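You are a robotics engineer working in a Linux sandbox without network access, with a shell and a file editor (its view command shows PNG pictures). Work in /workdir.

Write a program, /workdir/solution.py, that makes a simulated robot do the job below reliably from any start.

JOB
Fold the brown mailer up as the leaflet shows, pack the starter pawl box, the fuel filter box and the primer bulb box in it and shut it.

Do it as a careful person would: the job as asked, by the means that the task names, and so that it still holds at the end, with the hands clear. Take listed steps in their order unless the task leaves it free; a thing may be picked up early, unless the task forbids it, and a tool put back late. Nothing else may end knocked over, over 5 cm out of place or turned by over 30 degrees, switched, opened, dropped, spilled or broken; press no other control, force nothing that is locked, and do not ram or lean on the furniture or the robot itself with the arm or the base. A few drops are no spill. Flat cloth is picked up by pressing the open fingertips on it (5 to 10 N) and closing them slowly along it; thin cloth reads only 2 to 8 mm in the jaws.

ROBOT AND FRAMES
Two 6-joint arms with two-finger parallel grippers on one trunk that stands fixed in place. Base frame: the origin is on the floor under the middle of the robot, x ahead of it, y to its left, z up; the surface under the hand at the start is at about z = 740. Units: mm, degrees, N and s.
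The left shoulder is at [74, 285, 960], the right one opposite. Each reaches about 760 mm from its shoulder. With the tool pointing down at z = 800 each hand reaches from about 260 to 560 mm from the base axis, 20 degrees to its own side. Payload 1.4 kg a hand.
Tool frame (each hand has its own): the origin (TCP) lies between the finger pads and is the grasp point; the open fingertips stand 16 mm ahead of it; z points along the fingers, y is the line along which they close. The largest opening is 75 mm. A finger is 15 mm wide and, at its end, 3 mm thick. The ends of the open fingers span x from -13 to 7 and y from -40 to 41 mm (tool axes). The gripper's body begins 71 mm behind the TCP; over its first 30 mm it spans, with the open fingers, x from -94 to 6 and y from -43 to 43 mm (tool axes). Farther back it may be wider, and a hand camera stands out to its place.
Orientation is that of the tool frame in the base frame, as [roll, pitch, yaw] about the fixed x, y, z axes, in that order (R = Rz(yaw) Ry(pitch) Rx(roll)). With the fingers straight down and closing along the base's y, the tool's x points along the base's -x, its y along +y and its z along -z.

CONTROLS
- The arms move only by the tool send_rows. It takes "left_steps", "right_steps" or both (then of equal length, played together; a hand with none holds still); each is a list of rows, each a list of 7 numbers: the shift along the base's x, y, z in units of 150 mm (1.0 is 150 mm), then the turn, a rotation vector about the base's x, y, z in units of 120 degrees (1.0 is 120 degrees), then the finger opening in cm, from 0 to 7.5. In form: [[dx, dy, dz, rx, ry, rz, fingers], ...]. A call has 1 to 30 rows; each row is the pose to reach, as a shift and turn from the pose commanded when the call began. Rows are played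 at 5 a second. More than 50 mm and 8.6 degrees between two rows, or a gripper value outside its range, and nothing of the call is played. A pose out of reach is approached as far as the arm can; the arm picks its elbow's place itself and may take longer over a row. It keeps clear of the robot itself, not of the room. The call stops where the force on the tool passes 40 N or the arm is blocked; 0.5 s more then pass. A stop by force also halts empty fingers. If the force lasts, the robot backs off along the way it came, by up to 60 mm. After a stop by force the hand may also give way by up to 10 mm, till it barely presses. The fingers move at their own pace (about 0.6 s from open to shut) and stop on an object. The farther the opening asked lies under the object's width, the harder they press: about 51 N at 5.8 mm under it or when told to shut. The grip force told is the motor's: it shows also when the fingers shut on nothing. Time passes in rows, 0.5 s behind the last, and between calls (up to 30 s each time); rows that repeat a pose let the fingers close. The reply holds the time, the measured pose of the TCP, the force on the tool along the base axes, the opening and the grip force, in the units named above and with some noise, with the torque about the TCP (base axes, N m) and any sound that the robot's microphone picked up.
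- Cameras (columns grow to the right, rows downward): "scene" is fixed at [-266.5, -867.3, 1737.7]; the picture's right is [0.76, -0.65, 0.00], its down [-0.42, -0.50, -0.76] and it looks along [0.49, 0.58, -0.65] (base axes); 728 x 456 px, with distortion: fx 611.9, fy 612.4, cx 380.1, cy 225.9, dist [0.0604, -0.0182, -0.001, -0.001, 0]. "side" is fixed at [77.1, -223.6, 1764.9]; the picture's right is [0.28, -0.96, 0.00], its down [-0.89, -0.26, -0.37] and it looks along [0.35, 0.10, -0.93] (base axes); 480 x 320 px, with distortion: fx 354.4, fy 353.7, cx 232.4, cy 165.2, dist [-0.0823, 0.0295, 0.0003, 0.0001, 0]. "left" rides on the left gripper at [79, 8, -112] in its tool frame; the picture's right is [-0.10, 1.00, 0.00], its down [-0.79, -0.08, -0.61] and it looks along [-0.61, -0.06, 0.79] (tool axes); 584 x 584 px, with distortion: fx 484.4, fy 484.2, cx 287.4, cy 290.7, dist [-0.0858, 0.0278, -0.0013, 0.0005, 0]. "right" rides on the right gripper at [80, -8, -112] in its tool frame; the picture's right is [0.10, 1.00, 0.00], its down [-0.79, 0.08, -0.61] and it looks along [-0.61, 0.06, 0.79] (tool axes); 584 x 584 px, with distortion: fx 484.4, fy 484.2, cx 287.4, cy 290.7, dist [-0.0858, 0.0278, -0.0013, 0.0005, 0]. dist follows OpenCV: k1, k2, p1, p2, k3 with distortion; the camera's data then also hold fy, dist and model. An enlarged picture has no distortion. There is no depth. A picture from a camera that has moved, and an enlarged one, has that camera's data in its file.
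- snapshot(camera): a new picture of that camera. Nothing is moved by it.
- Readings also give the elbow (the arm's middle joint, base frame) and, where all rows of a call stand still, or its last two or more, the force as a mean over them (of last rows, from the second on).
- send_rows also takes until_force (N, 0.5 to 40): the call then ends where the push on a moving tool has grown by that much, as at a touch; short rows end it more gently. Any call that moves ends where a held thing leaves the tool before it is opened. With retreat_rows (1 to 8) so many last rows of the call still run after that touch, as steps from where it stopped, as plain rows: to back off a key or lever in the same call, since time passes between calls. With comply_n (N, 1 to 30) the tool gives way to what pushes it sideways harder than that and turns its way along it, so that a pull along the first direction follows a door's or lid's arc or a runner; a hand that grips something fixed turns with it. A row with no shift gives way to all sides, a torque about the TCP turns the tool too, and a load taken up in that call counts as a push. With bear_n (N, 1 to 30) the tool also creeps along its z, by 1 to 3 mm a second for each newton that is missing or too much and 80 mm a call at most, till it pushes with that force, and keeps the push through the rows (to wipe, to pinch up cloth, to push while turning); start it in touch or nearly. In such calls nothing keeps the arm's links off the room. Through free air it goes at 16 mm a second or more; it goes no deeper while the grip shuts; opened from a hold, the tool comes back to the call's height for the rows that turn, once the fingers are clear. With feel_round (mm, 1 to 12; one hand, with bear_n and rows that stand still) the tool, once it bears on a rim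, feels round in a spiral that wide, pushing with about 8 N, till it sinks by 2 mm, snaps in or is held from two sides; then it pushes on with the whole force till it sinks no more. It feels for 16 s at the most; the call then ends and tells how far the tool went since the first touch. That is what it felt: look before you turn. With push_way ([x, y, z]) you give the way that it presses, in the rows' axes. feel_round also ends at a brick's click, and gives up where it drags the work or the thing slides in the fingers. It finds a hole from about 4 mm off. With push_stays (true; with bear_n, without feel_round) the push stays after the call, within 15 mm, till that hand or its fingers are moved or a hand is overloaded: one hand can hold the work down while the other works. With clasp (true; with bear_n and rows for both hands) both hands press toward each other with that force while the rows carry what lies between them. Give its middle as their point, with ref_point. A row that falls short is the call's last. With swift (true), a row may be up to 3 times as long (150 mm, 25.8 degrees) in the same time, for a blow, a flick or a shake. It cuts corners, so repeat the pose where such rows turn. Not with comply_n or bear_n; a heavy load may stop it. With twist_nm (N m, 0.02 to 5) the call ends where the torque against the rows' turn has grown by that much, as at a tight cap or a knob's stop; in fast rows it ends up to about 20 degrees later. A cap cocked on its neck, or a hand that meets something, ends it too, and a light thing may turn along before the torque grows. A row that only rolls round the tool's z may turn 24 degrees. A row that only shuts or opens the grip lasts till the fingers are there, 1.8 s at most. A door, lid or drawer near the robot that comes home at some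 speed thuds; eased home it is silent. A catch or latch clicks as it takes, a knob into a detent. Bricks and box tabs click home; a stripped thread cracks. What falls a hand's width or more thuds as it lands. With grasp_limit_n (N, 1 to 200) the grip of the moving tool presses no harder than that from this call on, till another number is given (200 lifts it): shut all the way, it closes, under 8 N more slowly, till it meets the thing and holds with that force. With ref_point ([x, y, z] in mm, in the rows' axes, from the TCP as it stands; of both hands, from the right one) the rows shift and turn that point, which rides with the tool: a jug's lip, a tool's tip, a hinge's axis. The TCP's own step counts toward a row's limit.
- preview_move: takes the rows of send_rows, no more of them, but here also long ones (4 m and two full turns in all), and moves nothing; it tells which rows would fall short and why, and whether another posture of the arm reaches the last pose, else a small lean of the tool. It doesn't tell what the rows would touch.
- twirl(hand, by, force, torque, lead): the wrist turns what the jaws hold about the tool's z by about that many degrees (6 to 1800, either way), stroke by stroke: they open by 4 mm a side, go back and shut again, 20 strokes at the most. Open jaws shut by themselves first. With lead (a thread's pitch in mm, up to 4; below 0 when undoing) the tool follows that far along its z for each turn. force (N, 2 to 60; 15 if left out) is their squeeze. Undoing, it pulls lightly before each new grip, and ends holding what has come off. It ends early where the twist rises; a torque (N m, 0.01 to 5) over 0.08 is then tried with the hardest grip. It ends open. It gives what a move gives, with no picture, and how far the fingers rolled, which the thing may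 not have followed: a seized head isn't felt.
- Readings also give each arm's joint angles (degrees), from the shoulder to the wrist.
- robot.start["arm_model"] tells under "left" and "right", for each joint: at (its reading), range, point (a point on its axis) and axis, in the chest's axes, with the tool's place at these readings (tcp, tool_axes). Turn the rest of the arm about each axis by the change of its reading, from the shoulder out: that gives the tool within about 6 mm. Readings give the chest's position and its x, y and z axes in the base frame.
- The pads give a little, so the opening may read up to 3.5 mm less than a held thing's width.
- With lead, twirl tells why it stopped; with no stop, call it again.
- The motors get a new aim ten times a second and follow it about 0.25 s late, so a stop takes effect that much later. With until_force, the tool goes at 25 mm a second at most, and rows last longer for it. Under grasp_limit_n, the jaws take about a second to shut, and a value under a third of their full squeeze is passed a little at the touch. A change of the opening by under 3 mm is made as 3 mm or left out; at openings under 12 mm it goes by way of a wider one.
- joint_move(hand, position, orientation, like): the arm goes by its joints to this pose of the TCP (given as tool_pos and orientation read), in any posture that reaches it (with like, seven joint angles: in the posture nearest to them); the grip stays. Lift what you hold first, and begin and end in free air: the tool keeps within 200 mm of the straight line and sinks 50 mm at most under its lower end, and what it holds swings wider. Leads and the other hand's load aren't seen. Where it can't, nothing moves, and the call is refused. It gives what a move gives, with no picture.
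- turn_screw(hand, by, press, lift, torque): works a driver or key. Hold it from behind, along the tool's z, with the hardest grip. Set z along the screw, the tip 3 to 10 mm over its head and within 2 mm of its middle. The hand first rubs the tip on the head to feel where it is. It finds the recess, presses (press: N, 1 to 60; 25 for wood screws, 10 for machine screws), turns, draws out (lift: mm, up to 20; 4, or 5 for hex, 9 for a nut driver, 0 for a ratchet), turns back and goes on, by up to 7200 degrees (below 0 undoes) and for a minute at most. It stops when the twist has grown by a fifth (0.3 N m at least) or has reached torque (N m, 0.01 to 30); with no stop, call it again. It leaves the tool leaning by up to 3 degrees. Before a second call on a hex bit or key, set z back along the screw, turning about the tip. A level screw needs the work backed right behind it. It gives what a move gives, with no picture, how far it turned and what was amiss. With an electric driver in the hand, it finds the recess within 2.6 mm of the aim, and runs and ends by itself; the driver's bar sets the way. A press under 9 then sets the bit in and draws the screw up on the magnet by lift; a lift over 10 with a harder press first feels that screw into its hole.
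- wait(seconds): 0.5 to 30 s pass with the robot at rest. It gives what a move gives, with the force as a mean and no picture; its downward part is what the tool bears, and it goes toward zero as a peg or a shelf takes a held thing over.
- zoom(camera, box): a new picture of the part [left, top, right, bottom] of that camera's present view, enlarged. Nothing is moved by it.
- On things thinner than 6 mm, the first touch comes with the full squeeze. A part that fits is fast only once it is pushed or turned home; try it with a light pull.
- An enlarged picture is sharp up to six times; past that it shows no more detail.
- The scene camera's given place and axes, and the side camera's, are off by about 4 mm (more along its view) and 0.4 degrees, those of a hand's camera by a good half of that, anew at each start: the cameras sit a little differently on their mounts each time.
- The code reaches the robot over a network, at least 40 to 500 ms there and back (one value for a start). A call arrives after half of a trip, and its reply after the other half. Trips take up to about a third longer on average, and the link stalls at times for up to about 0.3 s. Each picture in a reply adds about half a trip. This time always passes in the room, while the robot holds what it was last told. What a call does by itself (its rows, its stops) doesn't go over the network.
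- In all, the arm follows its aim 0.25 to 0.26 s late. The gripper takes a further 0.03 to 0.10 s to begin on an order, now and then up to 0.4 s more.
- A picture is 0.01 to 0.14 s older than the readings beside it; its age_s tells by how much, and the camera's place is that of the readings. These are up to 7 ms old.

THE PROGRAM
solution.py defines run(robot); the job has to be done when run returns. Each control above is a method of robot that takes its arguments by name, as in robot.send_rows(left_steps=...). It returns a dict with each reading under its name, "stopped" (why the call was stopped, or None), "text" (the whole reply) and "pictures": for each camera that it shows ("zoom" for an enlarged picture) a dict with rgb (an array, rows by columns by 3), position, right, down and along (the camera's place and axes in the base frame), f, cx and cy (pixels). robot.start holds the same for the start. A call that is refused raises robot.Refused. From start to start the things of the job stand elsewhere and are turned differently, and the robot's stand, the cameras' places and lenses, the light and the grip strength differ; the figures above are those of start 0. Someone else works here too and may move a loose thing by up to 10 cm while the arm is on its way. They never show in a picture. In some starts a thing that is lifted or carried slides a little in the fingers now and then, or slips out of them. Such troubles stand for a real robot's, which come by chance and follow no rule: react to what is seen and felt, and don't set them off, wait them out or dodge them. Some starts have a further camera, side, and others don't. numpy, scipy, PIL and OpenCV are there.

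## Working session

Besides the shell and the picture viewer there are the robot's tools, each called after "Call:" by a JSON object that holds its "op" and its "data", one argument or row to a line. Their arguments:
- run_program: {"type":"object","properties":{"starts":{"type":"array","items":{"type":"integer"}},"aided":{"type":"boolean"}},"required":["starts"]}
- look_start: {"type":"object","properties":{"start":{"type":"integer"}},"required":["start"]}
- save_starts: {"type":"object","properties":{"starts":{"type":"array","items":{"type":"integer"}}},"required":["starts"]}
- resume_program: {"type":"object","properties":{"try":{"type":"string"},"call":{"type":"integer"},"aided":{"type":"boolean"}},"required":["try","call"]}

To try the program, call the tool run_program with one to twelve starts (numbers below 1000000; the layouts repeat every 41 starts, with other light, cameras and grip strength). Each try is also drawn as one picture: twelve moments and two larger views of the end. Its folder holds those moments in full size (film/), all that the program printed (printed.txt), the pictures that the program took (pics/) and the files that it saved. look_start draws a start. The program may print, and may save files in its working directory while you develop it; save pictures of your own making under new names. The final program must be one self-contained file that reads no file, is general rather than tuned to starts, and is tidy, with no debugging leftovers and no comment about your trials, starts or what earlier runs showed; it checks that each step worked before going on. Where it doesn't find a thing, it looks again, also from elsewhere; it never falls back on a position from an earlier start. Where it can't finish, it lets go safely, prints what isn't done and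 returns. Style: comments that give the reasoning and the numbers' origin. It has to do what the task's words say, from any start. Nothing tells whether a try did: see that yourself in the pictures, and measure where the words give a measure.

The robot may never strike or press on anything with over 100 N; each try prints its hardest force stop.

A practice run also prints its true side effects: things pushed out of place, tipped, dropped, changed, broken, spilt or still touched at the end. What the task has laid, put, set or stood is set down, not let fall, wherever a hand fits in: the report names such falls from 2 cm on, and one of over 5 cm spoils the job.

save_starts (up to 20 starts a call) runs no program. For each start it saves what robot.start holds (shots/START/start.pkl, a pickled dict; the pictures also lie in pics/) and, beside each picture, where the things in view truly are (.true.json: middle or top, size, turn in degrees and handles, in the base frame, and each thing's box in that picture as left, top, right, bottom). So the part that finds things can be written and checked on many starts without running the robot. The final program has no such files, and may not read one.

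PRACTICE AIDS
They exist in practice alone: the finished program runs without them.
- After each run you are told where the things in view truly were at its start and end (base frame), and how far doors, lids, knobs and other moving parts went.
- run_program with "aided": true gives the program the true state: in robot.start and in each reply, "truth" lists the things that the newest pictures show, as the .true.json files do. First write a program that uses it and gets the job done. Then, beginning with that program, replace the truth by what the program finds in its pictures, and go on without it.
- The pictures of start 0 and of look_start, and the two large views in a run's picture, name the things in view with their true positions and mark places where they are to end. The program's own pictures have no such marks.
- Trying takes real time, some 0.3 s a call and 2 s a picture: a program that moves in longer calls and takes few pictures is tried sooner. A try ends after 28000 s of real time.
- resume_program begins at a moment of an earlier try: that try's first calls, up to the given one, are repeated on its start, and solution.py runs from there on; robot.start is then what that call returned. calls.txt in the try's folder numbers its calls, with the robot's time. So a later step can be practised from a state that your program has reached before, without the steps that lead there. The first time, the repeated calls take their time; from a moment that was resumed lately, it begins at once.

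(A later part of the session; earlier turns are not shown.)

```bash
cd /workdir; cat src/c_card.py src/d_cam.py src/e_box.py src/f_job.py
```

```text
# ---------------------------------------------------------------- the mailer's shape

# Mailer frame: origin under the middle of the floor panel, u to the right, v to the back, z up. Outlines and creases
# were measured in pictures of the flat blank. Each entry: parent, a point of the crease, the way the panel extends
# from it, and its outline.
THICK = 3.0
MID = THICK / 2


def mirrored(half):
    return half + [(-u, v) for u, v in half[::-1] if u]


def panel_table():
    table = {
        "floor": (None, (0, 0), (0, 0), [(98.3, -56.6), (98.3, 56.6), (-98.3, 56.6), (-98.3, -56.6)]),
        "front": ("floor", (0, -56.5), (0, -1), mirrored([(0, -108.5), (5.3, -110), (9.2, -113.8), (10.7, -119.2), (95.1, -119.2), (95.1, -56.6)])),
        "back": ("floor", (0, 56.5), (0, 1), mirrored([(95.1, 56.6), (95.1, 119.6)])),
        "lid": ("back", (0, 119.6), (0, 1), mirrored([(87.6, 119.6), (87.6, 229.2)])),
        "tuck": ("lid", (0, 229.2), (0, 1), mirrored([(82.5, 229.2), (82.5, 264.2), (81.2, 272.2), (76.3, 279.4), (68.8, 284.1), (61.3, 285.5)])),
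    }
    for s, tag in ((1, "R"), (-1, "L")):
        def add(name, parent, crease, outline):
            points = [(s * u, v) for u, v in outline]
            table[name + tag] = (parent, (s * crease, 0), (s, 0), points if s > 0 else points[::-1])

        ear = [(95.1, 59.8), (143.3, 59.8), (146.8, 63.6), (146.8, 101.2), (122.2, 115.2), (95.1, 117.5)]
        inner = [(168.2, -53.4), (228.7, -50.7), (228.7, -40.5), (231.4, -38.6), (231.4, -20.4), (228.7, -18.6)]
        add("outer", "floor", 98.3, [(98.3, -56.8), (103.3, -57.7), (161.2, -57.7), (161.2, 57.7), (103.3, 57.7), (98.3, 56.8)])
        add("top", "outer" + tag, 161.2, [(161.2, -53.7), (168.2, -53.4), (168.2, 53.4), (161.2, 53.7)])
        add("inner", "top" + tag, 168.2, inner + [(u, -v) for u, v in inner[::-1]])
        add("backear", "back", 94.9, ear)
        add("frontear", "front", 94.9, [(u, -v) for u, v in ear[::-1]])
        add("wing", "lid", 87.0, [(87.6, 122.2), (95.3, 123.3), (105.3, 127.7), (114.5, 134.2), (123.1, 142.8), (132, 154.4),
                                  (140.8, 168.7), (140.8, 203.2), (87.6, 222.2)])
    return table


def panel_points(outline, spacing):
    """Points along a panel's border and all over it, on its middle plane."""
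    outline = np.array(outline, np.float32)
    border = [np.linspace(a, b, int(np.linalg.norm(b - a) / spacing) + 2) for a, b in zip(outline, np.roll(outline, -1, 0))]
    grid = np.mgrid[-235:235:spacing, -120:290:spacing].reshape(2, -1).T
    points = np.vstack(border + [p for p in grid if cv2.pointPolygonTest(outline, tuple(map(float, p)), False) > 0])
    return np.c_[points, np.full(len(points), MID)]


PANELS = panel_table()
PANEL_POINTS = {name: panel_points(panel[3], 8) for name, panel in PANELS.items()}


class Mailer:
    """Where the mailer lies and how far each crease is bent."""

    def __init__(self, x, y, yaw, angles=None):
        self.x, self.y, self.yaw = x, y, yaw
        self.angles = dict.fromkeys(PANELS, 0.0) | (angles or {})
        self.axes = turn(UP, yaw)

    def at(self, u, v, z=0.0):
        return np.array([self.x, self.y, BENCH]) + self.axes @ [u, v, z]

    def way(self, u, v, z=0.0):
        return self.axes @ [u, v, z]

    def local(self, P):
        return (np.asarray(P, float) - self.at(0, 0)) @ self.axes

    def frames(self):
        """For each panel the turn and shift that take its flat (u, v, z) to the room."""
        out = {}
        for name, (parent, crease, outward, _) in PANELS.items():
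            if parent is None:
                out[name] = self.axes, self.at(0, 0)
                continue
            R, t = out[parent]
            bend = turn([outward[1], -outward[0], 0], self.angles[name])
            pivot = np.array([*crease, MID])
            out[name] = R @ bend, t + R @ (pivot - bend @ pivot)
        return out

    def points(self):
        return np.vstack([PANEL_POINTS[name] @ R.T + shift for name, (R, shift) in self.frames().items()])


# ---------------------------------------------------------------- cameras

class View:
    """One picture with its camera."""

    def __init__(self, picture):
        self.rgb = picture["rgb"]
        self.K = np.array([[picture["f"], 0, picture["cx"]], [0, picture.get("fy", picture["f"]), picture["cy"]], [0, 0, 1.0]])
        self.dist = np.array(picture.get("dist", [0] * 5), float)
        U, _, Vt = np.linalg.svd(np.array([picture["right"], picture["down"], picture["along"]], float).T)
        self.C, self.R = np.array(picture["position"], float), U @ Vt
        self.smooth = cv2.GaussianBlur(self.rgb.astype(np.float32), (0, 0), 0.8)
        self.hidden = np.zeros(self.rgb.shape[:2], bool)

    def project(self, X):
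        c = (np.asarray(X, float) - self.C) @ self.R
        depth = np.maximum(c[..., 2], 1.0)
        x, y = c[..., 0] / depth, c[..., 1] / depth
        k1, k2, p1, p2, k3 = self.dist
        r2 = np.minimum(x * x + y * y, 1.5)
        gain = 1 + r2 * (k1 + r2 * (k2 + r2 * k3))
        x, y = x * gain + 2 * p1 * x * y + p2 * (r2 + 2 * x * x), y * gain + p1 * (r2 + 2 * y * y) + 2 * p2 * x * y
        return np.stack([self.K[0, 0] * x + self.K[0, 2], self.K[1, 1] * y + self.K[1, 2]], -1)

    def rays(self, pixels):
        """Viewing directions in the camera's own axes."""
        flat = cv2.undistortPointsIter(np.asarray(pixels, float).reshape(-1, 1, 2), self.K, self.dist, None, None, (3, 20, 1e-6))
        return np.c_[flat.reshape(-1, 2), np.ones(len(flat))]

    def hide_own_fingers(self, P, R, opening):
        mask = np.zeros(self.hidden.shape, np.uint8)
        for s in (-1, 1):
            corners = [(x, s * (opening / 2 + y), z) for x, thick, z in ((6, 3, 0), (-4, 3, 0), (7, 28, -72), (-60, 20, -72)) for y in (0, thick)]
            cv2.fillConvexPoly(mask, cv2.convexHull(self.project(P + np.array(corners) @ R.T).astype(np.int32)), 1)
        mask[int(.76 * len(mask)):] = 1  # the fingers' rail
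        self.hidden |= cv2.dilate(mask, np.ones((17, 17), np.uint8)) > 0


def card_outline(view):
    """Sub-pixel points on the border of the brown card, with their outward normals."""
    f = view.smooth
    warmth = f[..., 0] - f[..., 2]
    chroma = warmth / (f.sum(2) + 30)
    likely = (chroma > 0.12) & (f[..., 0] > 70) & ~view.hidden
    if likely.sum() < 200:
        return np.zeros((0, 2)), np.zeros((0, 2))
    level = np.median(warmth[likely])
    card = ((chroma > 0.6 * np.median(chroma[likely])) & (warmth > 0.4 * level)).astype(np.uint8)
    loops = [c[:, 0] for c in cv2.findContours(card, cv2.RETR_LIST, cv2.CHAIN_APPROX_NONE)[0] if len(c) > 15]
    if not loops:
        return np.zeros((0, 2)), np.zeros((0, 2))
    x, y = np.vstack(loops).T
    soft = cv2.GaussianBlur(warmth, (0, 0), 1.0)
    slope = np.c_[cv2.Sobel(soft, cv2.CV_32F, 1, 0)[y, x], cv2.Sobel(soft, cv2.CV_32F, 0, 1)[y, x]] / 8
    steep = np.linalg.norm(slope, axis=1)
    height, width = warmth.shape
    keep = (steep > level * 0.06) & (x > 4) & (y > 4) & (x < width - 5) & (y < height - 5) & ~view.hidden[y, x]
    pixels, normals = np.c_[x, y][keep].astype(np.float32), -slope[keep] / steep[keep, None]
    if not keep.any():
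        return pixels, normals
    offsets = np.arange(-3, 3.01, 0.5, dtype=np.float32)
    probe = pixels[:, None] + offsets[None, :, None] * normals[:, None]
    fall = np.maximum(-np.diff(cv2.remap(f[..., 0], probe[..., 0], probe[..., 1], cv2.INTER_LINEAR)), 0) ** 3 + 1e-6
    return pixels + ((fall @ (offsets[:-1] + .25)) / fall.sum(1))[:, None] * normals, normals


def flat_border():
    """Points and outward normals all round the flat blank and its four slots."""
    shapes = [np.array(p[3], np.float32) for p in PANELS.values()]
    slots = [np.array([(88.9, 17.9), (88.9, 41.4), (93.5, 41.4), (93.5, 17.9)], np.float32)[::su * sv] * np.float32([su, sv])
             for su in (1, -1) for sv in (1, -1)]
    points, normals = [], []
    for k, loop in enumerate(shapes + slots):
        for a, b in zip(loop, np.roll(loop, -1, 0)):
            count = max(1, int(np.linalg.norm(b - a) * 2))
            normal = unit([b[1] - a[1], a[0] - b[0]])
            for p in a + (np.arange(count)[:, None] + .5) / count * (b - a):
                beyond = tuple(map(float, p + 0.7 * normal))
                if k >= len(shapes) or all(cv2.pointPolygonTest(s, beyond, False) < 0 for s in shapes):
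                    points.append(p)
                    normals.append(normal)
    return np.array(points), np.array(normals)


BORDER, BORDER_NORMALS = flat_border()
BORDER_TREE = cKDTree(np.hstack([BORDER, 6 * BORDER_NORMALS]))
AHEAD = np.array([0, 0, 150.0])  # a camera's place is expressed at this point before it, where the fingers work


def camera_over_blank(view, mailer, spread=(15, 5)):
    """Pose of the camera in the flat blank's frame, from the blank's outline; None if it does not fit."""
    pixels, normals = card_outline(view)
    if len(pixels) < 100:
        return None
    rays, beside = view.rays(pixels), view.rays(pixels + np.c_[-normals[:, 1], normals[:, 0]])
    C0, R0 = mailer.local(view.C), mailer.axes.T @ view.R
    prior = np.diag(np.repeat([spread[0], np.radians(spread[1])], 3) ** -2.0)

    def pose(x):
        R = Rotation.from_rotvec(x[3:]).as_matrix() @ R0
        return C0 + (R0 - R) @ AHEAD + x[:3], R

    def on_card(x, r):
        C, R = pose(x)
        d = r @ R.T
        depth = (THICK - C[2]) / np.minimum(d[:, 2], -1e-3)
        return C[:2] + depth[:, None] * d[:, :2], depth

    x = np.zeros(6)
    typical = np.median(on_card(x, rays)[1])
    grain = max(1.0, typical / view.K[0, 0] / .6)
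    for scale in (25, 15, 10, 6, 4, 2, 1, .6, .5, .5):
        scale = max(scale, grain / 2)
        a, depth = on_card(x, rays)
        along = on_card(x, beside)[0] - a
        outward = np.c_[-along[:, 1], along[:, 0]] / np.linalg.norm(along, axis=1)[:, None]
        i = BORDER_TREE.query(np.hstack([a, 6 * outward]))[1]
        ok = (depth < 3 * typical) & ((outward * BORDER_NORMALS[i]).sum(1) > .7) & (np.linalg.norm(a - BORDER[i], axis=1) < 3 * scale + 1)
        if ok.sum() < 60:
            return None
        i, near = i[ok], min(typical, 200 * grain) / depth[ok]

        def gaps(x):
            return ((on_card(x, rays[ok])[0] - BORDER[i]) * BORDER_NORMALS[i]).sum(1) * near

        e = gaps(x)
        weight = 1 / np.hypot(scale, e) / 3
        J = np.stack([(gaps(x + 1e-5 * d) - e) / 1e-5 for d in np.eye(6)], 1) * weight[:, None]
        information = J.T @ J + prior
        x = x - np.linalg.solve(information, J.T @ (e * weight) + prior @ x)
    close = abs(e) < grain
    if close.sum() < 200 or np.sqrt(np.mean(np.minimum(abs(e) / grain, 1) ** 2)) > .42:
        return None
    return (*pose(x), np.linalg.inv(information))


def fingertip_rays(view, P, R, opening):
    """Viewing directions of the two open fingers' points, dark against the card; None where they don't stand out."""
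    brightness = view.smooth.max(2)
    found = []
    for s in (-1, 1):
        x0, y0 = (view.project(P + R @ [5, s * (opening / 2 + 1.6), 0]) - [30, 28]).astype(int)
        window = brightness[y0:y0 + 70, x0:x0 + 60]
        light, dark = np.median(window[:12]), np.percentile(window[45:], 10)
        if light < 1.7 * dark or window[:12].min() < 0.75 * light:
            return None
        _, labels, stats, _ = cv2.connectedComponentsWithStats((window < (light + dark) / 2).astype(np.uint8))
        finger = labels == 1 + stats[1:, 4].argmax()
        top = np.flatnonzero(finger.sum(1) >= 3)[0]
        if top > 55:
            return None
        found.append([x0 + np.flatnonzero(finger[top + 2]).mean(), y0 + top])
    return view.rays(found)


class Sample:
    """One calibration picture: the arm's readings and what its camera saw."""

    def __init__(self, arm, view, fit, tips):
        P, R = chain(arm.side, arm.q)[:2]
        self.name, self.q, self.way, self.torques = arm.name, arm.q, arm.moved, weight_torques(arm.side, arm.q)
        self.mount = R.T @ (view.C - P), R.T @ view.R
        self.C, self.R, covariance = fit
        # what the model cannot explain: about 0.7 mm and 0.2 degrees
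        self.whiten = np.linalg.inv(np.linalg.cholesky(covariance + np.diag(np.repeat([.7, np.radians(.2)], 3) ** 2)))
        self.tips, self.opening = tips, arm.gap


def camera_pose(model, q, way, mount, torques=None):
    P, R = model.pose(q, way, torques)
    return P + R @ (mount[0] + model.camera_shift), R @ model.camera_turn @ mount[1]


def calibrate(arms, samples, mailer, spread=(6, 6, .6)):
    """Fit both arms' models and the blank's place to the samples. Gives the blank and each sample's misfit."""
    n = len(ArmModel.MEAN)

    def unpack(x):
        models = {name: ArmModel(arms[name].side, ArmModel.MEAN + ArmModel.SPREAD * x[k * n:k * n + n]) for k, name in enumerate(HANDS)}
        return models, Mailer(*(np.array([mailer.x, mailer.y, mailer.yaw]) + x[-3:] * spread))

    def misfits(x):
        models, blank = unpack(x)
        out = []
        for s in samples:
            model = models[s.name]
            C, R = camera_pose(model, s.q, s.way, s.mount, s.torques)
            R = blank.axes.T @ R
            pose = s.whiten @ np.r_[blank.local(C) - s.C + (R - s.R) @ AHEAD, rotvec(R @ s.R.T)]
            tips = np.zeros(4)
            if s.tips is not None:
                points = np.array([[5.7, side * (s.opening / 2 + 1.6), 0] for side in (-1, 1)])
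                seen = (points - s.mount[0] - model.camera_shift) @ model.camera_turn @ s.mount[1]
                tips = (seen[:, :2] - seen[:, 2:] * s.tips[:, :2]).ravel() / .8
            out.append(np.r_[pose, tips])
        return np.array(out)

    start = np.r_[np.concatenate([(arms[name].model.numbers - ArmModel.MEAN) / ArmModel.SPREAD for name in HANDS]), 0, 0, 0]
    x = least_squares(lambda x: np.r_[misfits(x).ravel(), x], start, loss="soft_l1", f_scale=2, ftol=1e-3).x
    models, blank = unpack(x)
    for name in HANDS:
        arms[name].model = models[name]
    return blank, np.linalg.norm(misfits(x)[:, :6], axis=1)


# ---------------------------------------------------------------- the parts boxes

class Box:
    """A parts box lying on a face: its middle, the heading of its long side, and its length, width and height."""

    def __init__(self, x, y, yaw, size, base=BENCH):
        self.centre, self.yaw, self.size = np.array([x, y, base + size[2] / 2]), yaw, np.array(size, float)
        self.axes = turn(UP, yaw)

    def points(self):
        grid = np.mgrid[-.5:.5:7j, -.5:.5:3j, -.5:.5:3j].reshape(3, -1).T
        return self.centre + (grid * self.size) @ self.axes.T

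    def grip(self, pitch, end):
        """Fingertip pose that holds the box across its width, the hand leaning toward one end with its camera."""
        way = end * self.axes[:, 0]
        return self.centre - 8 * sind(pitch) * way + (5 + 6 * abs(sind(pitch)) - self.size[2] / 2) * UP, leaning(way, pitch, way)


# ---------------------------------------------------------------- the job

POKE = 4.0  # the opening for pushing: nearly shut, but with no squeeze that could nip the card
TOUCH = 5.0  # from the middle of the fingertips to the middle plane of a panel that they push


def leaning(way, degrees, camera):
    """Tool axes for a hand that leans from its fingertips toward `way`, with its camera on the side `camera`."""
    return tool_axes(-cosd(degrees) * UP - sind(degrees) * unit(way), x=camera)


class Crease:
    """A panel's crease. Places are given by how far out from it they are and how far above the parent's outer face."""

    def __init__(self, mailer, panel, aside=0.0):
        parent, point, outward, _ = PANELS[panel]
        R, shift = mailer.frames()[parent]
        self.out, self.up, self.along = R @ [*outward, 0], R[:, 2], R @ [abs(outward[1]), abs(outward[0]), 0]
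        self.origin = shift + R @ [*point, 0] + aside * self.along

    def leaning(self, degrees):
        """Tool axes for a hand that leans outward, square to the crease, with its camera toward the robot."""
        return leaning(self.out, degrees, self.along * np.sign(self.along @ BACKWARD))

    def at(self, out, up):
        return self.origin + self.way(out, up)

    def way(self, out, up):
        return out * self.out + up * self.up

    def polar(self, radius, angle, behind=0.0):
        """A point on the panel when bent by `angle`, or `behind` its middle plane on the outer side."""
        return self.at(0, MID) + self.turned(radius, behind, angle)

    def turned(self, radial, behind, angle):
        return self.way(radial * cosd(angle) + behind * sind(angle), radial * sind(angle) - behind * cosd(angle))

    def angle_at(self, P, behind=0.0):
        """How far the panel is bent when it touches P."""
        d = P - self.at(0, MID)
        out, up = d @ self.out, d @ self.up
        return wrap(np.degrees(np.arctan2(up, out) + np.arcsin(behind / max(np.hypot(out, up), 10))) - 90) + 90


class Job:
    def __init__(self, robot):
        self.rig = Rig(robot)
        self.mailer = None
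        self.samples, self.boxes = [], {}

    def rest(self, name):
        side = self.rig.arms[name].side
        return Step([250, 430 * side, BENCH + 200], leaning([-1, 0, 0], 10, [-1, -.3 * side, 0]), OPEN)

    def park(self, *names):
        for name in names:
            self.travel(name, self.rest(name))

    def room(self, name, opening):
        """A function that tells how much room (mm) the arm has at given joint angles."""
        arm, other = self.rig.arms[name], self.rig.arms["left" if name == "right" else "right"]
        things = cKDTree(np.vstack([self.mailer.points()] + [box.points() for box in self.boxes.values()]))
        others, sizes = map(np.concatenate, zip(*(arm_balls(other.side, q, other.gap) for q in (other.q, other.aim))))

        def room(q):
            centres, radii = arm_balls(arm.side, q + arm.model.zero, opening)
            centres = centres + arm.model.pose(q)[0] - chain(arm.side, q + arm.model.zero)[0]
            apart = np.linalg.norm(centres[:, None] - others, axis=2) - sizes - 15
            free = np.minimum(np.minimum(things.query(centres)[0], centres[:, 2] - BENCH), apart.min(1))
            return min((free - radii).min(), body_clearance(arm.side, q) + 5)
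        return room

    def travel(self, name, step, pause=0):
        """Go through free air to `step`, by the shortest of a few routes that keeps clear of everything known."""
        arm = self.rig.arms[name]
        ends = self.rig.leg(name, step)
        room = self.room(name, max(end.opening for end in ends))
        first, last = (self.rig.solve(name, end.P, end.R) for end in ends)

        def detours(end):
            steps = [Step(end.P + shift, end.R, end.opening) for up in (0, 45, 100, 170)
                     for shift in ([0, 0, up], [-60, 0, up], [0, 90 * arm.side, up], [-90, 120 * arm.side, up])]
            return [(s, q) for s in steps for q in [arm.model.joints(s.P, s.R)] if margin(q) > 0]

        def least(a, b, enough=20.0):
            """The least room on a leg; near the route's ends no more is asked than they have themselves."""
            count = int(np.degrees(abs(b - a).max()) / 4) + 2
            return min(min(room(q), enough) - min(enough, *(r + 1.5 * np.degrees(abs(q - end).max()) for r, end in tight))
                       for q in np.linspace(a, b, count))

        tight = [(room(q), q) for q in (first, last)]
        starts, goals = ([(s, q, least(q, end)) for s, q in detours(e)] for e, end in zip(ends, (first, last)))
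        routes = sorted(((a, b) for a in starts for b in goals), key=lambda r: np.abs(np.diff([first, r[0][1], r[1][1], last], axis=0)).max(1).sum()
                        + 1e-4 * np.linalg.norm([r[0][0].P - ends[0].P, r[1][0].P - ends[1].P]))
        best = -np.inf, [ends[1]]
        for a, b in routes:
            score = min(a[2], b[2])
            if score > best[0]:
                score = min(score, least(a[1], b[1]))
                best = max(best, (score, [s for s, end in zip((a[0], b[0]), ends) if any(s.P != end.P)] + [ends[1]]), key=lambda r: r[0])
            if best[0] > -2:
                break
        self.log('travel', name, best[0], len(best[1]), [r for r, q in tight])
        self.rig.move(**{name: best[1]}, by_joints=True, speed=40, pause=pause)

    def hand_view(self, name):
        arm = self.rig.arms[name]
        view = View(self.rig.robot.snapshot(camera=name)["pictures"][name])
        view.hide_own_fingers(*arm.read_pose, arm.gap)
        return view

    def look_at(self, name, target, sight, distance):
        """Bring the hand's camera `distance` from `target`, looking along `sight`, and take a picture."""
        arm, room = self.rig.arms[name], self.room(name, OPEN)
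        sight, choices = unit(sight), []
        for heading in range(0, 360, 15):
            # the camera sees best over the fingertips, 28 degrees off the tool's z
            R = tool_axes(sight, x=[cosd(heading), sind(heading), 0]) @ turn([0, 1, 0], 24)
            P = target - distance * sight - R @ [80, 8 * arm.side, -128]
            q = arm.model.joints(P, R)
            if margin(q) > 3:
                choices.append((min(room(q), 30) - 8 * abs(q - arm.q).max(), Step(P, R, OPEN)))
        if not choices:
            return None
        self.travel(name, max(choices, key=lambda choice: choice[0])[1], pause=2)
        return self.hand_view(name)

    def survey_poses(self, name, count):
        """Hand poses that look at the flat blank and differ as much as can be in their joint angles."""
        arm, m = self.rig.arms[name], self.mailer
        random = np.random.default_rng(0)
        found = []
        for _ in range(4000):
            P = m.at(random.uniform(-200, 200), random.uniform(-150, 230), random.uniform(55, 150))
            heading = np.radians(random.uniform(-120, 120) - 30 * arm.side)
            R = tool_axes([random.uniform(-.2, 1), -arm.side * random.uniform(-.3, 1.3), -1], x=[-np.cos(heading), -np.sin(heading), 0])
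            camera, sight = P + R @ [80, 0, -128], R @ [-.61, 0, .79]
            body = P + np.array([[-94, 43, -87], [-94, -43, -87], [105, 0, -128], [-44, 0, -200]]) @ R.T
            if sight[2] > -.7 or body[:, 0].min() < 200 or body[:, 2].min() < BENCH + 80 or np.linalg.norm((body - m.at(0, 0))[:, :2], axis=1).max() > 300:
                continue
            seen = ((np.c_[BORDER, np.zeros(len(BORDER))][::20] - m.local(camera)) @ m.axes.T) @ np.stack([R @ [-.79, 0, -.61], R[:, 1], sight], 1)
            seen = seen[:, :2] / seen[:, 2:]
            seen = seen[(seen[:, 0] > -.55) & (seen[:, 0] < -.08) & (abs(seen[:, 1]) < .55)]
            q = arm.model.joints(P, R)
            if len(seen) >= 22 and seen.std(0).min() > .09 and margin(q) > 5 and (P[1] - m.y) * arm.side > -80:
                found.append((q, Step(P, R, OPEN)))
            if len(found) == 80:
                break
        joints = np.array([q for q, _ in found]) / np.radians([20, 20, 25, 30, 25, 70])
        chosen = [int(np.linalg.norm(joints - joints.mean(0), axis=1).argmin())]
        while len(chosen) < min(count, len(found)):
            chosen.append(int(np.linalg.norm(joints[:, None] - joints[chosen], axis=2).min(1).argmax()))
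        return [found[i][1] for i in sorted(chosen, key=lambda i: joints[i, 5])]

    def survey(self, spread=(6, 6, .6)):
        """Look at the flat blank from many hand poses and learn from it where the hands truly are."""
        for name in HANDS:
            arm = self.rig.arms[name]
            for step in self.survey_poses(name, 8):
                self.rig.move(**{name: step}, by_joints=True, speed=35, pause=1)
                view = self.hand_view(name)
                fit = camera_over_blank(view, self.mailer)
                if fit is not None:
                    self.samples.append(Sample(arm, view, fit, fingertip_rays(view, *arm.read_pose, arm.gap)))
            self.park(name)
        self.mailer, misfit = calibrate(self.rig.arms, self.samples, self.mailer, spread)
        print("survey", [s.name[0] for s in self.samples], misfit)

    def best_axes(self, name, places, choices):
        """Of several tool orientations, the one that keeps the arm farthest from its limits at all the places."""
        model = self.rig.arms[name].model
        return max(choices, key=lambda R: min(margin(model.joints(P, R)) for P in places))
```

```bash
cd /workdir; cat src/g_fold.py src/h_lid.py src/i_pack.py
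```

```text
    # ------------------------------------------------------------ basic moves on the card

    def approach(self, name, P, R, opening, height=60.0, finger=0):
        """Come over P through free air and down to just above it."""
        self.travel(name, Step(P + height * UP, R, opening, finger=finger))
        self.rig.move(**{name: Step(P + 10 * UP, finger=finger)})
        self.rig.settle(name)

    def hold(self, name, P, R, push, opening=POKE, height=90.0):
        """Come down on P and keep pressing there, so that the mailer stays put."""
        self.approach(name, P, R, opening, height)
        self.rig.move(**{name: [Step(P), Step(P, push=push)]}, speed=12, pause=1)

    def crack(self, name, crease, radius, top, squeeze, lift):
        """Bend a flat flap up by friction, so that it keeps a gap to the bench. Tells the angle it got to.

        One finger stands on the bench and presses its pad against the flap's cut edge. The pad must be nearly
        upright to meet the 3 mm edge at its foot; a lean of 4 degrees just keeps the other finger off the card.
        """
        rig, arm = self.rig, self.rig.arms[name]
        R = crease.leaning(4)
        outer = np.sign(R[:, 1] @ crease.out)
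        self.approach(name, crease.at(radius + 12, 0), R, 70, 40, outer)
        rig.move(**{name: [Step(crease.at(radius + 12, 0), push=-3 * UP, finger=outer),
                           Step(crease.at(radius, 0), push=crease.way(-squeeze, -4), finger=outer)]}, speed=8, pause=1)
        self.note('edge', name)
        best = 0.0
        for angle in np.arange(5, top + 25, 5):
            rig.move(**{name: Step(crease.polar(radius, angle, 1), push=crease.turned(-squeeze, -lift * min(1, .17 + angle / 15), angle), finger=outer)}, speed=10)
            P, R = arm.pose()
            tip = P + outer * arm.gap / 2 * R[:, 1]
            reached, held = crease.angle_at(tip, 1), np.linalg.norm(tip - crease.at(0, MID)) > radius - 14
            self.note(f'crack {angle} {reached:.0f} r{np.linalg.norm(tip - crease.at(0, MID)):.1f}', name)
            best = max(best, reached) if held else best
            if reached > top or not held:
                break
        if held:
            rig.move(**{name: [Step(crease.polar(radius, reached, 1), finger=outer), Step(crease.polar(radius + 20, reached), finger=outer)]})
        else:
            rig.move(**{name: [Step(tip + 25 * UP, finger=outer), Step(crease.at(radius + 12, (tip - crease.origin) @ UP + 30), finger=outer)]})
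        return best

    def get_under(self, name, crease, radius, depth, top, squeeze, lift):
        """Bring the shut fingertips `depth` under a flap that lies on the bench."""
        rig = self.rig
        for attempt in range(4):
            if self.crack(name, crease, radius, top, squeeze, lift) < top - 6 and attempt % 2 == 0:
                continue
            rig.move(**{name: [Step(crease.at(radius + 24, 50), crease.leaning(52), 0), Step(crease.at(radius + 17, 12))]})
            rig.move(**{name: [Step(crease.at(radius + 15, 2), push=-2 * UP), Step(crease.at(radius - depth, 2), push=crease.way(-3, -2))]}, speed=10)
            self.note('under', name)
            if rig.miss(name) @ crease.out < depth - 1:
                return
            rig.move(**{name: [Step(crease.at(radius + 15, 3)), Step(crease.at(radius + 20, 40))]})
        raise Trouble("a flap could not be lifted off the bench")

    def sweep(self, name, crease, path, moment, most=14.0):
        """Push a panel round its crease. `path` lists radius, angle and tool axes.

        The arm is soft, so each step is sent with the force that the last one turned out to need.
        """
        rig, arm = self.rig, self.rig.arms[name]
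        for radius, angle, R in path:
            normal = crease.turned(0, -1, angle)
            rig.move(**{name: Step(crease.polar(radius, angle, TOUCH), R, push=moment / radius * normal)}, speed=14)
            lag = -rig.miss(name) @ normal
            self.note(f'sweep {radius:.0f} {angle:.0f} M{moment:.0f} lag {lag:.1f} at {crease.angle_at(arm.pose()[0], TOUCH):.0f}', name)
            moment = np.clip(moment + .7 * lag / arm.give(normal) * radius, 0, most * radius)
        return crease.angle_at(arm.pose()[0], TOUCH)

    def pinch_pose(self, mailer, aside, camera):
        """Fingertips astride the standing front wall, 28 mm down from its top."""
        crease = Crease(mailer, "front", aside)
        angle = mailer.angles["front"]
        return crease.polar(35, angle), leaning(crease.out, 90 - angle, camera * crease.along)

    def carry(self, goal):
        """Take the mailer by its front wall and slide it toward `goal`, as far as one hold allows."""
        rig, m = self.rig, self.mailer
        change = np.array([goal.x - m.x, goal.y - m.y, wrap(goal.yaw - m.yaw)])
        stages = [Mailer(*([m.x, m.y, m.yaw] + f * change), m.angles) for f in np.linspace(0, 1, 11)]

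        def merit(choice):
            arm, room = rig.arms[choice[0]], []
            for stage in stages:
                q = arm.model.joints(*self.pinch_pose(stage, *choice[1:]))
                if margin(q) < 6 or body_clearance(arm.side, q) < 12 or (stage.at(0, -1) - stage.at(0, 0))[1] * arm.side < -.75:
                    break
                room.append(margin(q))
            return len(room), min(room, default=0)

        choice = max(((name, aside, camera) for name in HANDS for aside in (-45, 45) for camera in (-1, 1)), key=merit)
        name, count = choice[0], merit(choice)[0]
        poses = [self.pinch_pose(stage, *choice[1:]) for stage in stages[:count]]
        P, R = poses[0]
        self.travel(name, Step(P + 50 * UP, R, 40))
        rig.move(**{name: Step(P)})
        rig.settle(name)
        rig.move(**{name: Step(opening=0)}, grasp_limit_n=25, pause=4)
        self.note(f'pinched {choice} {count}', name)
        rig.move(**{name: [Step(P + 3 * UP, R) for P, R in poses]}, speed=18)
        rig.settle(name)
        self.note('carried', name)
        self.mailer = stages[count - 1]
        rig.move(**{name: Step(opening=30)}, pause=1)
        rig.move(**{name: Step(poses[-1][0] + 70 * UP)})
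        self.park(name)
        return count == len(stages)

    def lift_off(self, name):
        P = self.rig.arms[name].step.P
        self.rig.move(**{name: [Step(P), Step(P + 100 * UP)]})

    def pinch(self, name, start, hold, squeeze):
        """Come astride a standing panel along the fingers, shut them on it, lead it to `hold` and press there."""
        rig = self.rig
        self.travel(name, Step(start.P - 60 * start.R[:, 2], start.R, start.opening))
        rig.move(**{name: start})
        rig.move(**{name: Step(opening=0)}, grasp_limit_n=squeeze, pause=3)
        self.note('pinched', name)
        rig.move(**{name: [Step(hold.P, hold.R), hold]}, speed=14)
        self.note('holding', name)

    def let_go(self, name, opening=OPEN):
        step = self.rig.arms[name].step
        self.rig.move(**{name: [Step(step.P), Step(opening=opening), Step(), Step(), Step(step.P - 70 * step.R[:, 2])]})

    def hold_wall(self, name, low=False):
        """Hold the mailer by its front wall, near the hand's own end; that also stands the wall upright.

        A low hand leans far out and leaves the room over the mailer to the other one.
        """
        m, s = self.mailer, -self.rig.arms[name].side
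        aside, up, lean, force = (56, 44, 40, 9) if low else (65, 32, 15, 15)
        P, R = m.at(s * aside, -56.5, up), leaning(m.way(s, 0), lean, m.way(s, 0))
        self.pinch(name, Step(P + m.way(0, -up * cosd(m.angles["front"])), R, 30 if low else 50), Step(P, R, push=-force * UP), 50)
        m.angles["front"] = 90
        m.x, m.y = m.at(0, self.rig.miss(name) @ m.way(0, 1))[:2]

    def hold_lid(self, name):
        """Hold the mailer by the upper corner of its lid and press down through it, the back wall nearly upright.

        The open jaws first come round the wing, and the far finger draws it up from wherever it leans.
        """
        rig, m, s = self.rig, self.mailer, -self.rig.arms[name].side

        def grip(back, aside, up, tilt, ahead=0.0, **options):
            crease = Crease(Mailer(m.x, m.y, m.yaw, m.angles | {"back": back}), "lid", s * aside)
            R = turn(m.way(-1, 0), tilt) @ leaning(m.way(s, 0), 50, m.way(s, 0))
            return Step(crease.polar(up, m.angles["lid"]) - m.way(0, ahead), R, **options)

        wide = grip(68, 120, 62, 0, opening=OPEN)
        self.travel(name, Step(wide.P + m.way(s * 45, 0, 15), wide.R, OPEN))
        rig.move(**{name: [wide, grip(83, 120, 62, 0, 36)]}, speed=14)
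        self.note('drawn', name)
        rig.move(**{name: [grip(82, 120, 62, 6), grip(82, 68, 80, 8 - m.angles["lid"])]})
        rig.move(**{name: Step(opening=0)}, grasp_limit_n=40, pause=3)
        self.note('pinched', name)
        tilt = 3 - m.angles["lid"]
        rig.move(**{name: [grip(82, 68, 80, tilt + 5, push=-4 * UP), grip(87, 68, 80, tilt, push=-10 * UP)]}, speed=10)
        self.note('holding', name)
        m.angles["back"] = 87

    def stand_front(self, name):
        """Push the front wall upright; its worn crease then keeps it within a few degrees of that."""
        m, s = self.mailer, -self.rig.arms[name].side
        crease = Crease(m, "front", s * 70)
        self.travel(name, Step(crease.polar(42, 45, 10) + 25 * UP + m.way(0, -20), self.side_axes(name, 40, 50), 0))
        self.rig.move(**{name: [Step(crease.polar(42, 45, 8)), Step(crease.polar(42, 70, 8)), Step(crease.polar(42, 89, 7), push=crease.turned(0, -1.5, 90))]}, speed=14)
        self.note('nudged', name)
        self.rig.move(**{name: Step(crease.polar(48, 55, 8))})
        m.angles["front"] = 84

    def side_axes(self, name, lean, forward):
        """Tool axes that lean out to the hand's own side of the mailer, turned by `forward` toward its front."""
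        m, s = self.mailer, -self.rig.arms[name].side
        return leaning(m.way(s * cosd(forward), -sind(forward)), lean, m.way(-s * sind(forward), -cosd(forward)))

    def fold_ear(self, name, wall):
        """Push an ear round until it nearly lies against its wall; it springs back to about a right angle."""
        rig, m = self.rig, self.mailer
        ear = wall + "ear" + ("R" if name == "right" else "L")
        crease = Crease(m, ear, 73 if wall == "back" else -84)
        lean, forward = (50, [10, 20, 55]) if wall == "back" else (40, [0, 5, 10])
        path = [Step(crease.polar(38, a, 8), self.side_axes(name, lean, np.interp(a, [0, 70, 165], forward)), push=crease.turned(0, -f, a))
                for a, f in ((-15, 0), (10, 2), (35, 3), (60, 2.5), (85, 2), (110, 1.6), (135, 1.6), (158, 1.8))]
        start = crease.at(40, -28) + 6 * UP
        self.travel(name, Step(start + 45 * crease.out + 15 * UP, path[0].R, 0))
        rig.move(**{name: Step(start)})
        self.note('start', name)
        for step in path:
            rig.move(**{name: step}, speed=12)
            self.note(f'{ear} {crease.angle_at(rig.arms[name].pose()[0], 8):.0f}', name)
        rig.move(**{name: [Step(crease.polar(40, 140, 8)), Step(crease.polar(40, 130, 8) + 55 * UP), Step(m.at(-rig.arms[name].side * 170, -20, 110))]})
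        m.angles[ear] = 86
        self.note('done', name)

    def scoop(self, name, crease, radius, squeeze, lift):
        """Lift a flat flap by friction on its cut edge, and lean the finger until it slips underneath."""
        rig, arm = self.rig, self.rig.arms[name]
        R = crease.leaning(4)
        outer = np.sign(R[:, 1] @ crease.out)
        self.approach(name, crease.at(radius + 12, 0), R, 70, 40, outer)
        rig.move(**{name: [Step(crease.at(radius + 12, 0), push=-3 * UP, finger=outer),
                           Step(crease.at(radius, 0), push=crease.way(-squeeze, -4), finger=outer)]}, speed=8, pause=1)
        self.note('edge', name)
        for angle, lean, depth, share in ((5, 4, 0, 1), (10, 8, 1, 1), (15, 20, 4, .9), (20, 35, 12, .6), (26, 50, 22, .3)):
            rig.move(**{name: Step(crease.polar(radius - depth, angle, 1), crease.leaning(lean), finger=outer,
                                   push=crease.turned(-squeeze * share, -lift * min(1, .17 + angle / 15), angle))}, speed=14)
            self.note(f'scoop {angle}', name)
        return outer

    def raise_side(self, name):
        rig, tag = self.rig, "R" if name == "right" else "L"
        crease = Crease(self.mailer, "outer" + tag)
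        outer = self.scoop(name, crease, 130.4, 6, 2)
        rig.move(**{name: [Step(crease.polar(104, a, 1), crease.leaning(52), push=crease.turned(0, -1.5, a), finger=outer) for a in (40, 55, 70, 85)]}, speed=20)
        self.note('up', name)
        rig.move(**{name: [Step(crease.polar(r, a, 1), finger=outer) for r, a in ((105, 65), (115, 42), (160, 36))]}, speed=25)
        self.mailer.angles["outer" + tag] = 44
        self.note('back', name)

    def roll_side(self, name):
        rig, tag = self.rig, "R" if name == "right" else "L"
        crease = Crease(self.mailer, "outer" + tag, -24)

        def axes(lean):
            return crease.leaning(lean) @ turn([0, 1, 0], -22)

        inner = -np.sign(axes(0)[:, 1] @ crease.out)
        self.travel(name, Step(crease.polar(155, 28, 1), axes(48), 30, finger=inner))
        rig.move(**{name: [Step(crease.polar(108, a, 2), push=crease.turned(0, -f, a), finger=inner) for a, f in ((36, 0), (55, 1), (72, 1), (90, 1))]})
        self.note('up', name)
        for angle, lean, radius, force in ((110, 45, 42, 2.5), (130, 45, 42, 3), (150, 42, 40, 3), (180, 30, 40, 3), (205, 15, 40, 3), (230, 3, 40, 3), (255, 0, 38, 2)):
            strip = min(180, angle)
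            tip = crease.polar(63, 90) + crease.turned(7, 0, strip) + crease.turned(radius, 2, angle)
            opening = min(OPEN, (3 - (tip - crease.origin) @ crease.out) / cosd(lean)) if angle > 140 else 40
            rig.move(**{name: Step(tip, axes(lean), opening, crease.turned(0, -force, angle), inner)}, speed=12)
            self.note(f'roll {angle}', name)

    def lock_side(self, name):
        """Pinch the double wall, so that its tabs come over their slots, and drive them in. Tells the clicks heard.

        The tabs drag on the floor, so the first pinch is low down and hard. The wall then reads 9.3 mm; asking for 9
        gives a squeeze light enough for the pads to slide, and as they slide down they draw the inner wall with them.
        """
        rig, arm, tag = self.rig, self.rig.arms[name], "R" if name == "right" else "L"
        crease = Crease(self.mailer, "outer" + tag, -24)
        rig.heard.clear()
        rig.move(**{name: Step(crease.at(-13, 15), opening=32)}, speed=10)
        self.note('low', name)
        rig.move(**{name: Step(crease.at(-4, 17), opening=0)}, grasp_limit_n=200, pause=3)
        self.note(f'hard G{rig.reply[name + "_grip_force"]} o{arm.gap}', name)
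        rig.move(**{name: [Step(opening=13), Step(), Step(opening=9)]}, pause=2)
        grip = rig.reply[name + "_grip_force"]
        self.note(f'pinched G{grip} o{arm.gap}', name)
        rig.move(**{name: Step(crease.at(-4, 10), push=-min(22, 8 + .9 * grip) * UP)}, speed=12, pause=1)
        self.note('slid', name)
        P = arm.pose()[0]
        rig.move(**{name: [Step(P), Step(opening=24), Step()]})
        self.note('released', name)
        top = P + (BENCH + 66 - P[2]) * UP + 12 * crease.along - 2 * crease.out
        rig.move(**{name: [Step(P + (BENCH + 82 - P[2]) * UP), Step(top + 16 * UP, opening=0), Step()]})
        self.note('above', name)
        rig.move(**{name: [Step(top), Step(top, push=-17 * UP)]}, speed=10, pause=1)
        self.note('pressed', name)
        rig.move(**{name: [Step(top), Step(top + 40 * UP)]})
        self.mailer.angles.update({"outer" + tag: 90, "top" + tag: 90, "inner" + tag: 90, "frontear" + tag: 90, "backear" + tag: 90})

    # ------------------------------------------------------------ the lid

    def crimp(self, name, crease, R, path, gap):
        """Lead a flap round with one fingertip while the other finger stays behind the lid, then squeeze to `gap`.

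        `path` lists the flap's angle and the force it takes there.
        """
        rig, radius = self.rig, 44
        for angle, force in path:
            rig.move(**{name: Step(crease.polar(radius, angle, 3), R, radius * sind(max(angle, 90)) + 11, crease.turned(0, -force, angle),
                                   np.sign(R[:, 1] @ crease.up))}, speed=14)
            self.note(f'push {angle}', name)
        rig.move(**{name: Step(crease.at(-radius, gap / 2), opening=gap)}, grasp_limit_n=45, pause=4)
        self.note(f'crimped', name)

    def fold_wing(self, name):
        """Pushed from behind, the lid would give way before the wing; so the first bend is made by turning a pinch."""
        rig, m, s = self.rig, self.mailer, -self.rig.arms[name].side
        wing = "wing" + ("R" if name == "right" else "L")
        crease, R = Crease(m, wing, 178), leaning(m.way(s, 0), 68, m.way(s, 0))

        def pinched(angle, radius=16, **options):
            return Step(crease.polar(radius, angle), turn(cross(crease.out, crease.up), angle) @ R, **options)

        self.travel(name, pinched(0, 70, opening=50))
        rig.move(**{name: pinched(0)})
        rig.move(**{name: Step(opening=0)}, grasp_limit_n=30, pause=3)
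        self.note('pinched', name)
        for angle in (35, 70, 100, 75, 50):
            rig.move(**{name: pinched(angle)}, speed=20)
            self.note(f'turn {angle}', name)
        rig.move(**{name: [Step(opening=30), Step(), pinched(50, 72)]})
        self.note('released', name)
        crease = Crease(m, wing, 174)
        rig.move(**{name: Step(crease.at(72, 22), R, 55, finger=np.sign(R[:, 1] @ crease.up))})
        self.crimp(name, crease, R, ((30, 0), (55, 1), (80, 2), (105, 2), (125, 2), (142, 1.5)), 14)
        rig.move(**{name: Step(crease.at(-44, 33), opening=OPEN)}, pause=1)
        self.note('opened', name)
        rig.move(**{name: Step(crease.at(-44, 33) - 100 * R[:, 2])})
        m.angles[wing] = 90
        self.note('done', name)

    def tuck_crease(self, lid, aside=0.0):
        m = self.mailer
        return Crease(Mailer(m.x, m.y, m.yaw, m.angles | {"lid": lid, "back": 90}), "tuck", aside)

    def lid_axes(self, name, angle, lean=28):
        """Tool axes with the jaws along v, turned by `angle` from upright as the lid turns, and leaning a little aside."""
        m, s = self.mailer, -self.rig.arms[name].side
        return turn(m.way(1, 0), angle) @ leaning(m.way(s, 0), lean, m.way(s, 0))

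    def fold_tuck(self, name):
        rig, m = self.rig, self.mailer

        def crease(lid):
            return self.tuck_crease(lid, -30 * rig.arms[name].side)

        R, other = self.lid_axes(name, 0, 42), "left" if name == "right" else "right"
        held = rig.arms[other].pose()[0]
        self.travel(name, Step(crease(-2).polar(30, 0) - 55 * R[:, 2], R, 50))
        rig.move(**{name: Step(crease(-2).polar(30, 0))})
        rig.settle(name)
        rig.move(**{name: Step(opening=0)}, grasp_limit_n=50, pause=3)
        self.note('pinched', name)
        for angle, lid, bend, back in ((15, 0, 2, 0), (30, 0, 2.5, 0), (50, -3, 2, .7), (70, -11, 1.8, 2), (83, -24, 1.7, 3), (65, -10, .3, 0), (53, -3, 0, 0)):
            pull = crease(lid).way(0, -bend - back)
            rig.move(**{name: Step(crease(lid).polar(30, angle - lid), self.lid_axes(name, angle, 42), push=pull, moment=m.way(bend * 110, 0)),
                        other: Step(push=-(9 + back) * UP - pull)}, speed=18)
            self.note(f'turn {angle}', name, other)
        m.x, m.y = m.at(0, (rig.arms[other].pose()[0] - held) @ m.way(0, 1))[:2]
        rig.move(**{name: [Step(opening=30), Step(), Step(crease(-3).polar(80, 56))]})
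        m.angles["tuck"] = 55
        self.note('released', name)

    def hook(self, name, lid, tuck, radius, hand, bend, shut):
        """The step that has one fingertip on the tuck and the other on the lid. `bend` and `shut` are the creases' moments."""
        crease, R = self.tuck_crease(lid), self.lid_axes(name, hand)
        front = np.sign(R[:, 1] @ crease.up)
        across, tip = front * R[:, 1], crease.polar(radius, tuck, MID)
        gap = (tip - crease.at(0, 0)) @ crease.up / (across @ crease.up)
        lever = 110 + (tip - gap * across - crease.origin) @ crease.out
        on_tuck = crease.turned(0, -bend / radius, tuck)
        on_lid = max(0, shut - bend * (1 + 110 * cosd(tuck) / radius)) / lever * crease.up if shut else np.zeros(3)
        return Step(tip - 6 * R[:, 0], R, min(OPEN, gap) if shut else OPEN, on_tuck + on_lid, front, cross(gap / 2 * across, on_tuck - on_lid))

    def catch_tuck(self, name):
        rig, crease, R = self.rig, self.tuck_crease(0), self.lid_axes(name, 0)
        rig.move(**{name: Step(crease.at(48, 28), R, OPEN, finger=np.sign(R[:, 1] @ crease.up))})
        for lid, tuck, bend in ((-3.5, 54, 10), (1, 68, 70), (4, 82, 125), (4, 96, 170), (1, 110, 195)):
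            rig.move(**{name: self.hook(name, lid, tuck, 43, 0, bend, 0)}, speed=14)
            self.note(f'push {tuck}', name)
        rig.move(**{name: self.hook(name, 5, 116, 44, 0, 195, 110)}, speed=14, grasp_limit_n=200, pause=1)
        self.note('hooked', name)

    def close_lid(self, name):
        rig, m = self.rig, self.mailer
        steps = [self.hook(name, lid, tuck, radius, hand, 170, shut) for lid, tuck, radius, hand, shut in (
            (14, 114, 43, 0, 280), (24, 114, 42, 0, 370), (34, 114, 41, 0, 380), (45, 114, 39, 4, 360), (56, 114, 38, 14, 330), (67, 114, 35, 23, 300), (76, 112, 32, 28, 280))]
        crease = Crease(m, "lid")
        upper = -np.sign(self.lid_axes(name, 0)[:, 1] @ crease.up)
        for lid, hand, gap in ((78, 14, 54), (80, 0, 62), (82, -8, 75)):
            R = self.lid_axes(name, hand)
            steps.append(Step(crease.polar(66, lid, MID) - 6 * R[:, 0], R, gap, crease.turned(0, -4, lid), upper))
        rig.lead(name, steps, speed=14)
        for force in (6, 14):
            rig.move(**{name: Step(crease.polar(66, 90, MID) - 6 * R[:, 0], push=-force * UP, finger=upper)}, speed=12)
            self.note(f'press {force}', name)
        self.lift_off(name)
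        self.note('done', name)

    # ------------------------------------------------------------ the boxes

    def pick(self, name, key, pitch, end):
        rig, box = self.rig, self.boxes[key]
        P, R = box.grip(pitch, end)
        self.travel(name, Step(P + 55 * UP, R, min(OPEN, box.size[1] + 28)))
        rig.move(**{name: Step(P + 25 * UP)})
        rig.settle(name)
        rig.move(**{name: Step(P)}, speed=12)
        rig.move(**{name: Step(opening=0)}, grasp_limit_n=12, pause=4)
        self.note(f'gripped {rig.arms[name].gap}', name)
        del self.boxes[key]
        rig.move(**{name: Step(P + 30 * UP)})

    def pack(self, name, key, size, aside, tilt):
        rig, m, arm = self.rig, self.mailer, self.rig.arms[name]
        box = Box(*m.at(aside, 7)[:2], m.yaw - 90, size, BENCH + THICK)
        P, R = box.grip(37, 1)
        lean = turn(m.way(0, -1), tilt)
        P, R = box.centre + lean @ (P - box.centre) + abs(sind(tilt)) * size[1] / 2 * UP, lean @ R
        above = P + m.way(-.2 * aside, -10, 80)
        rig.move(**{name: [Step(above + m.way(-arm.side * 190, -20, -45), R), Step(above + m.way(-arm.side * 170, -20)), Step(above)]}, speed=30)
        self.note('above', name)
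        rig.move(**{name: Step(P + m.way(-.1 * aside, -3, 25))})
        rig.settle(name)
        self.note('in', name)
        rig.move(**{name: [Step(P + 4 * UP), Step(P, push=-1.5 * UP)]}, speed=10, pause=1)
        self.note('down', name)
        rig.move(**{name: Step(P, opening=size[1] + 8)}, pause=2)
        self.note('open', name)
        rig.move(**{name: [Step(P + m.way(0, -6, 28)), Step(above + 20 * UP)]})
        self.note('out', name)
```

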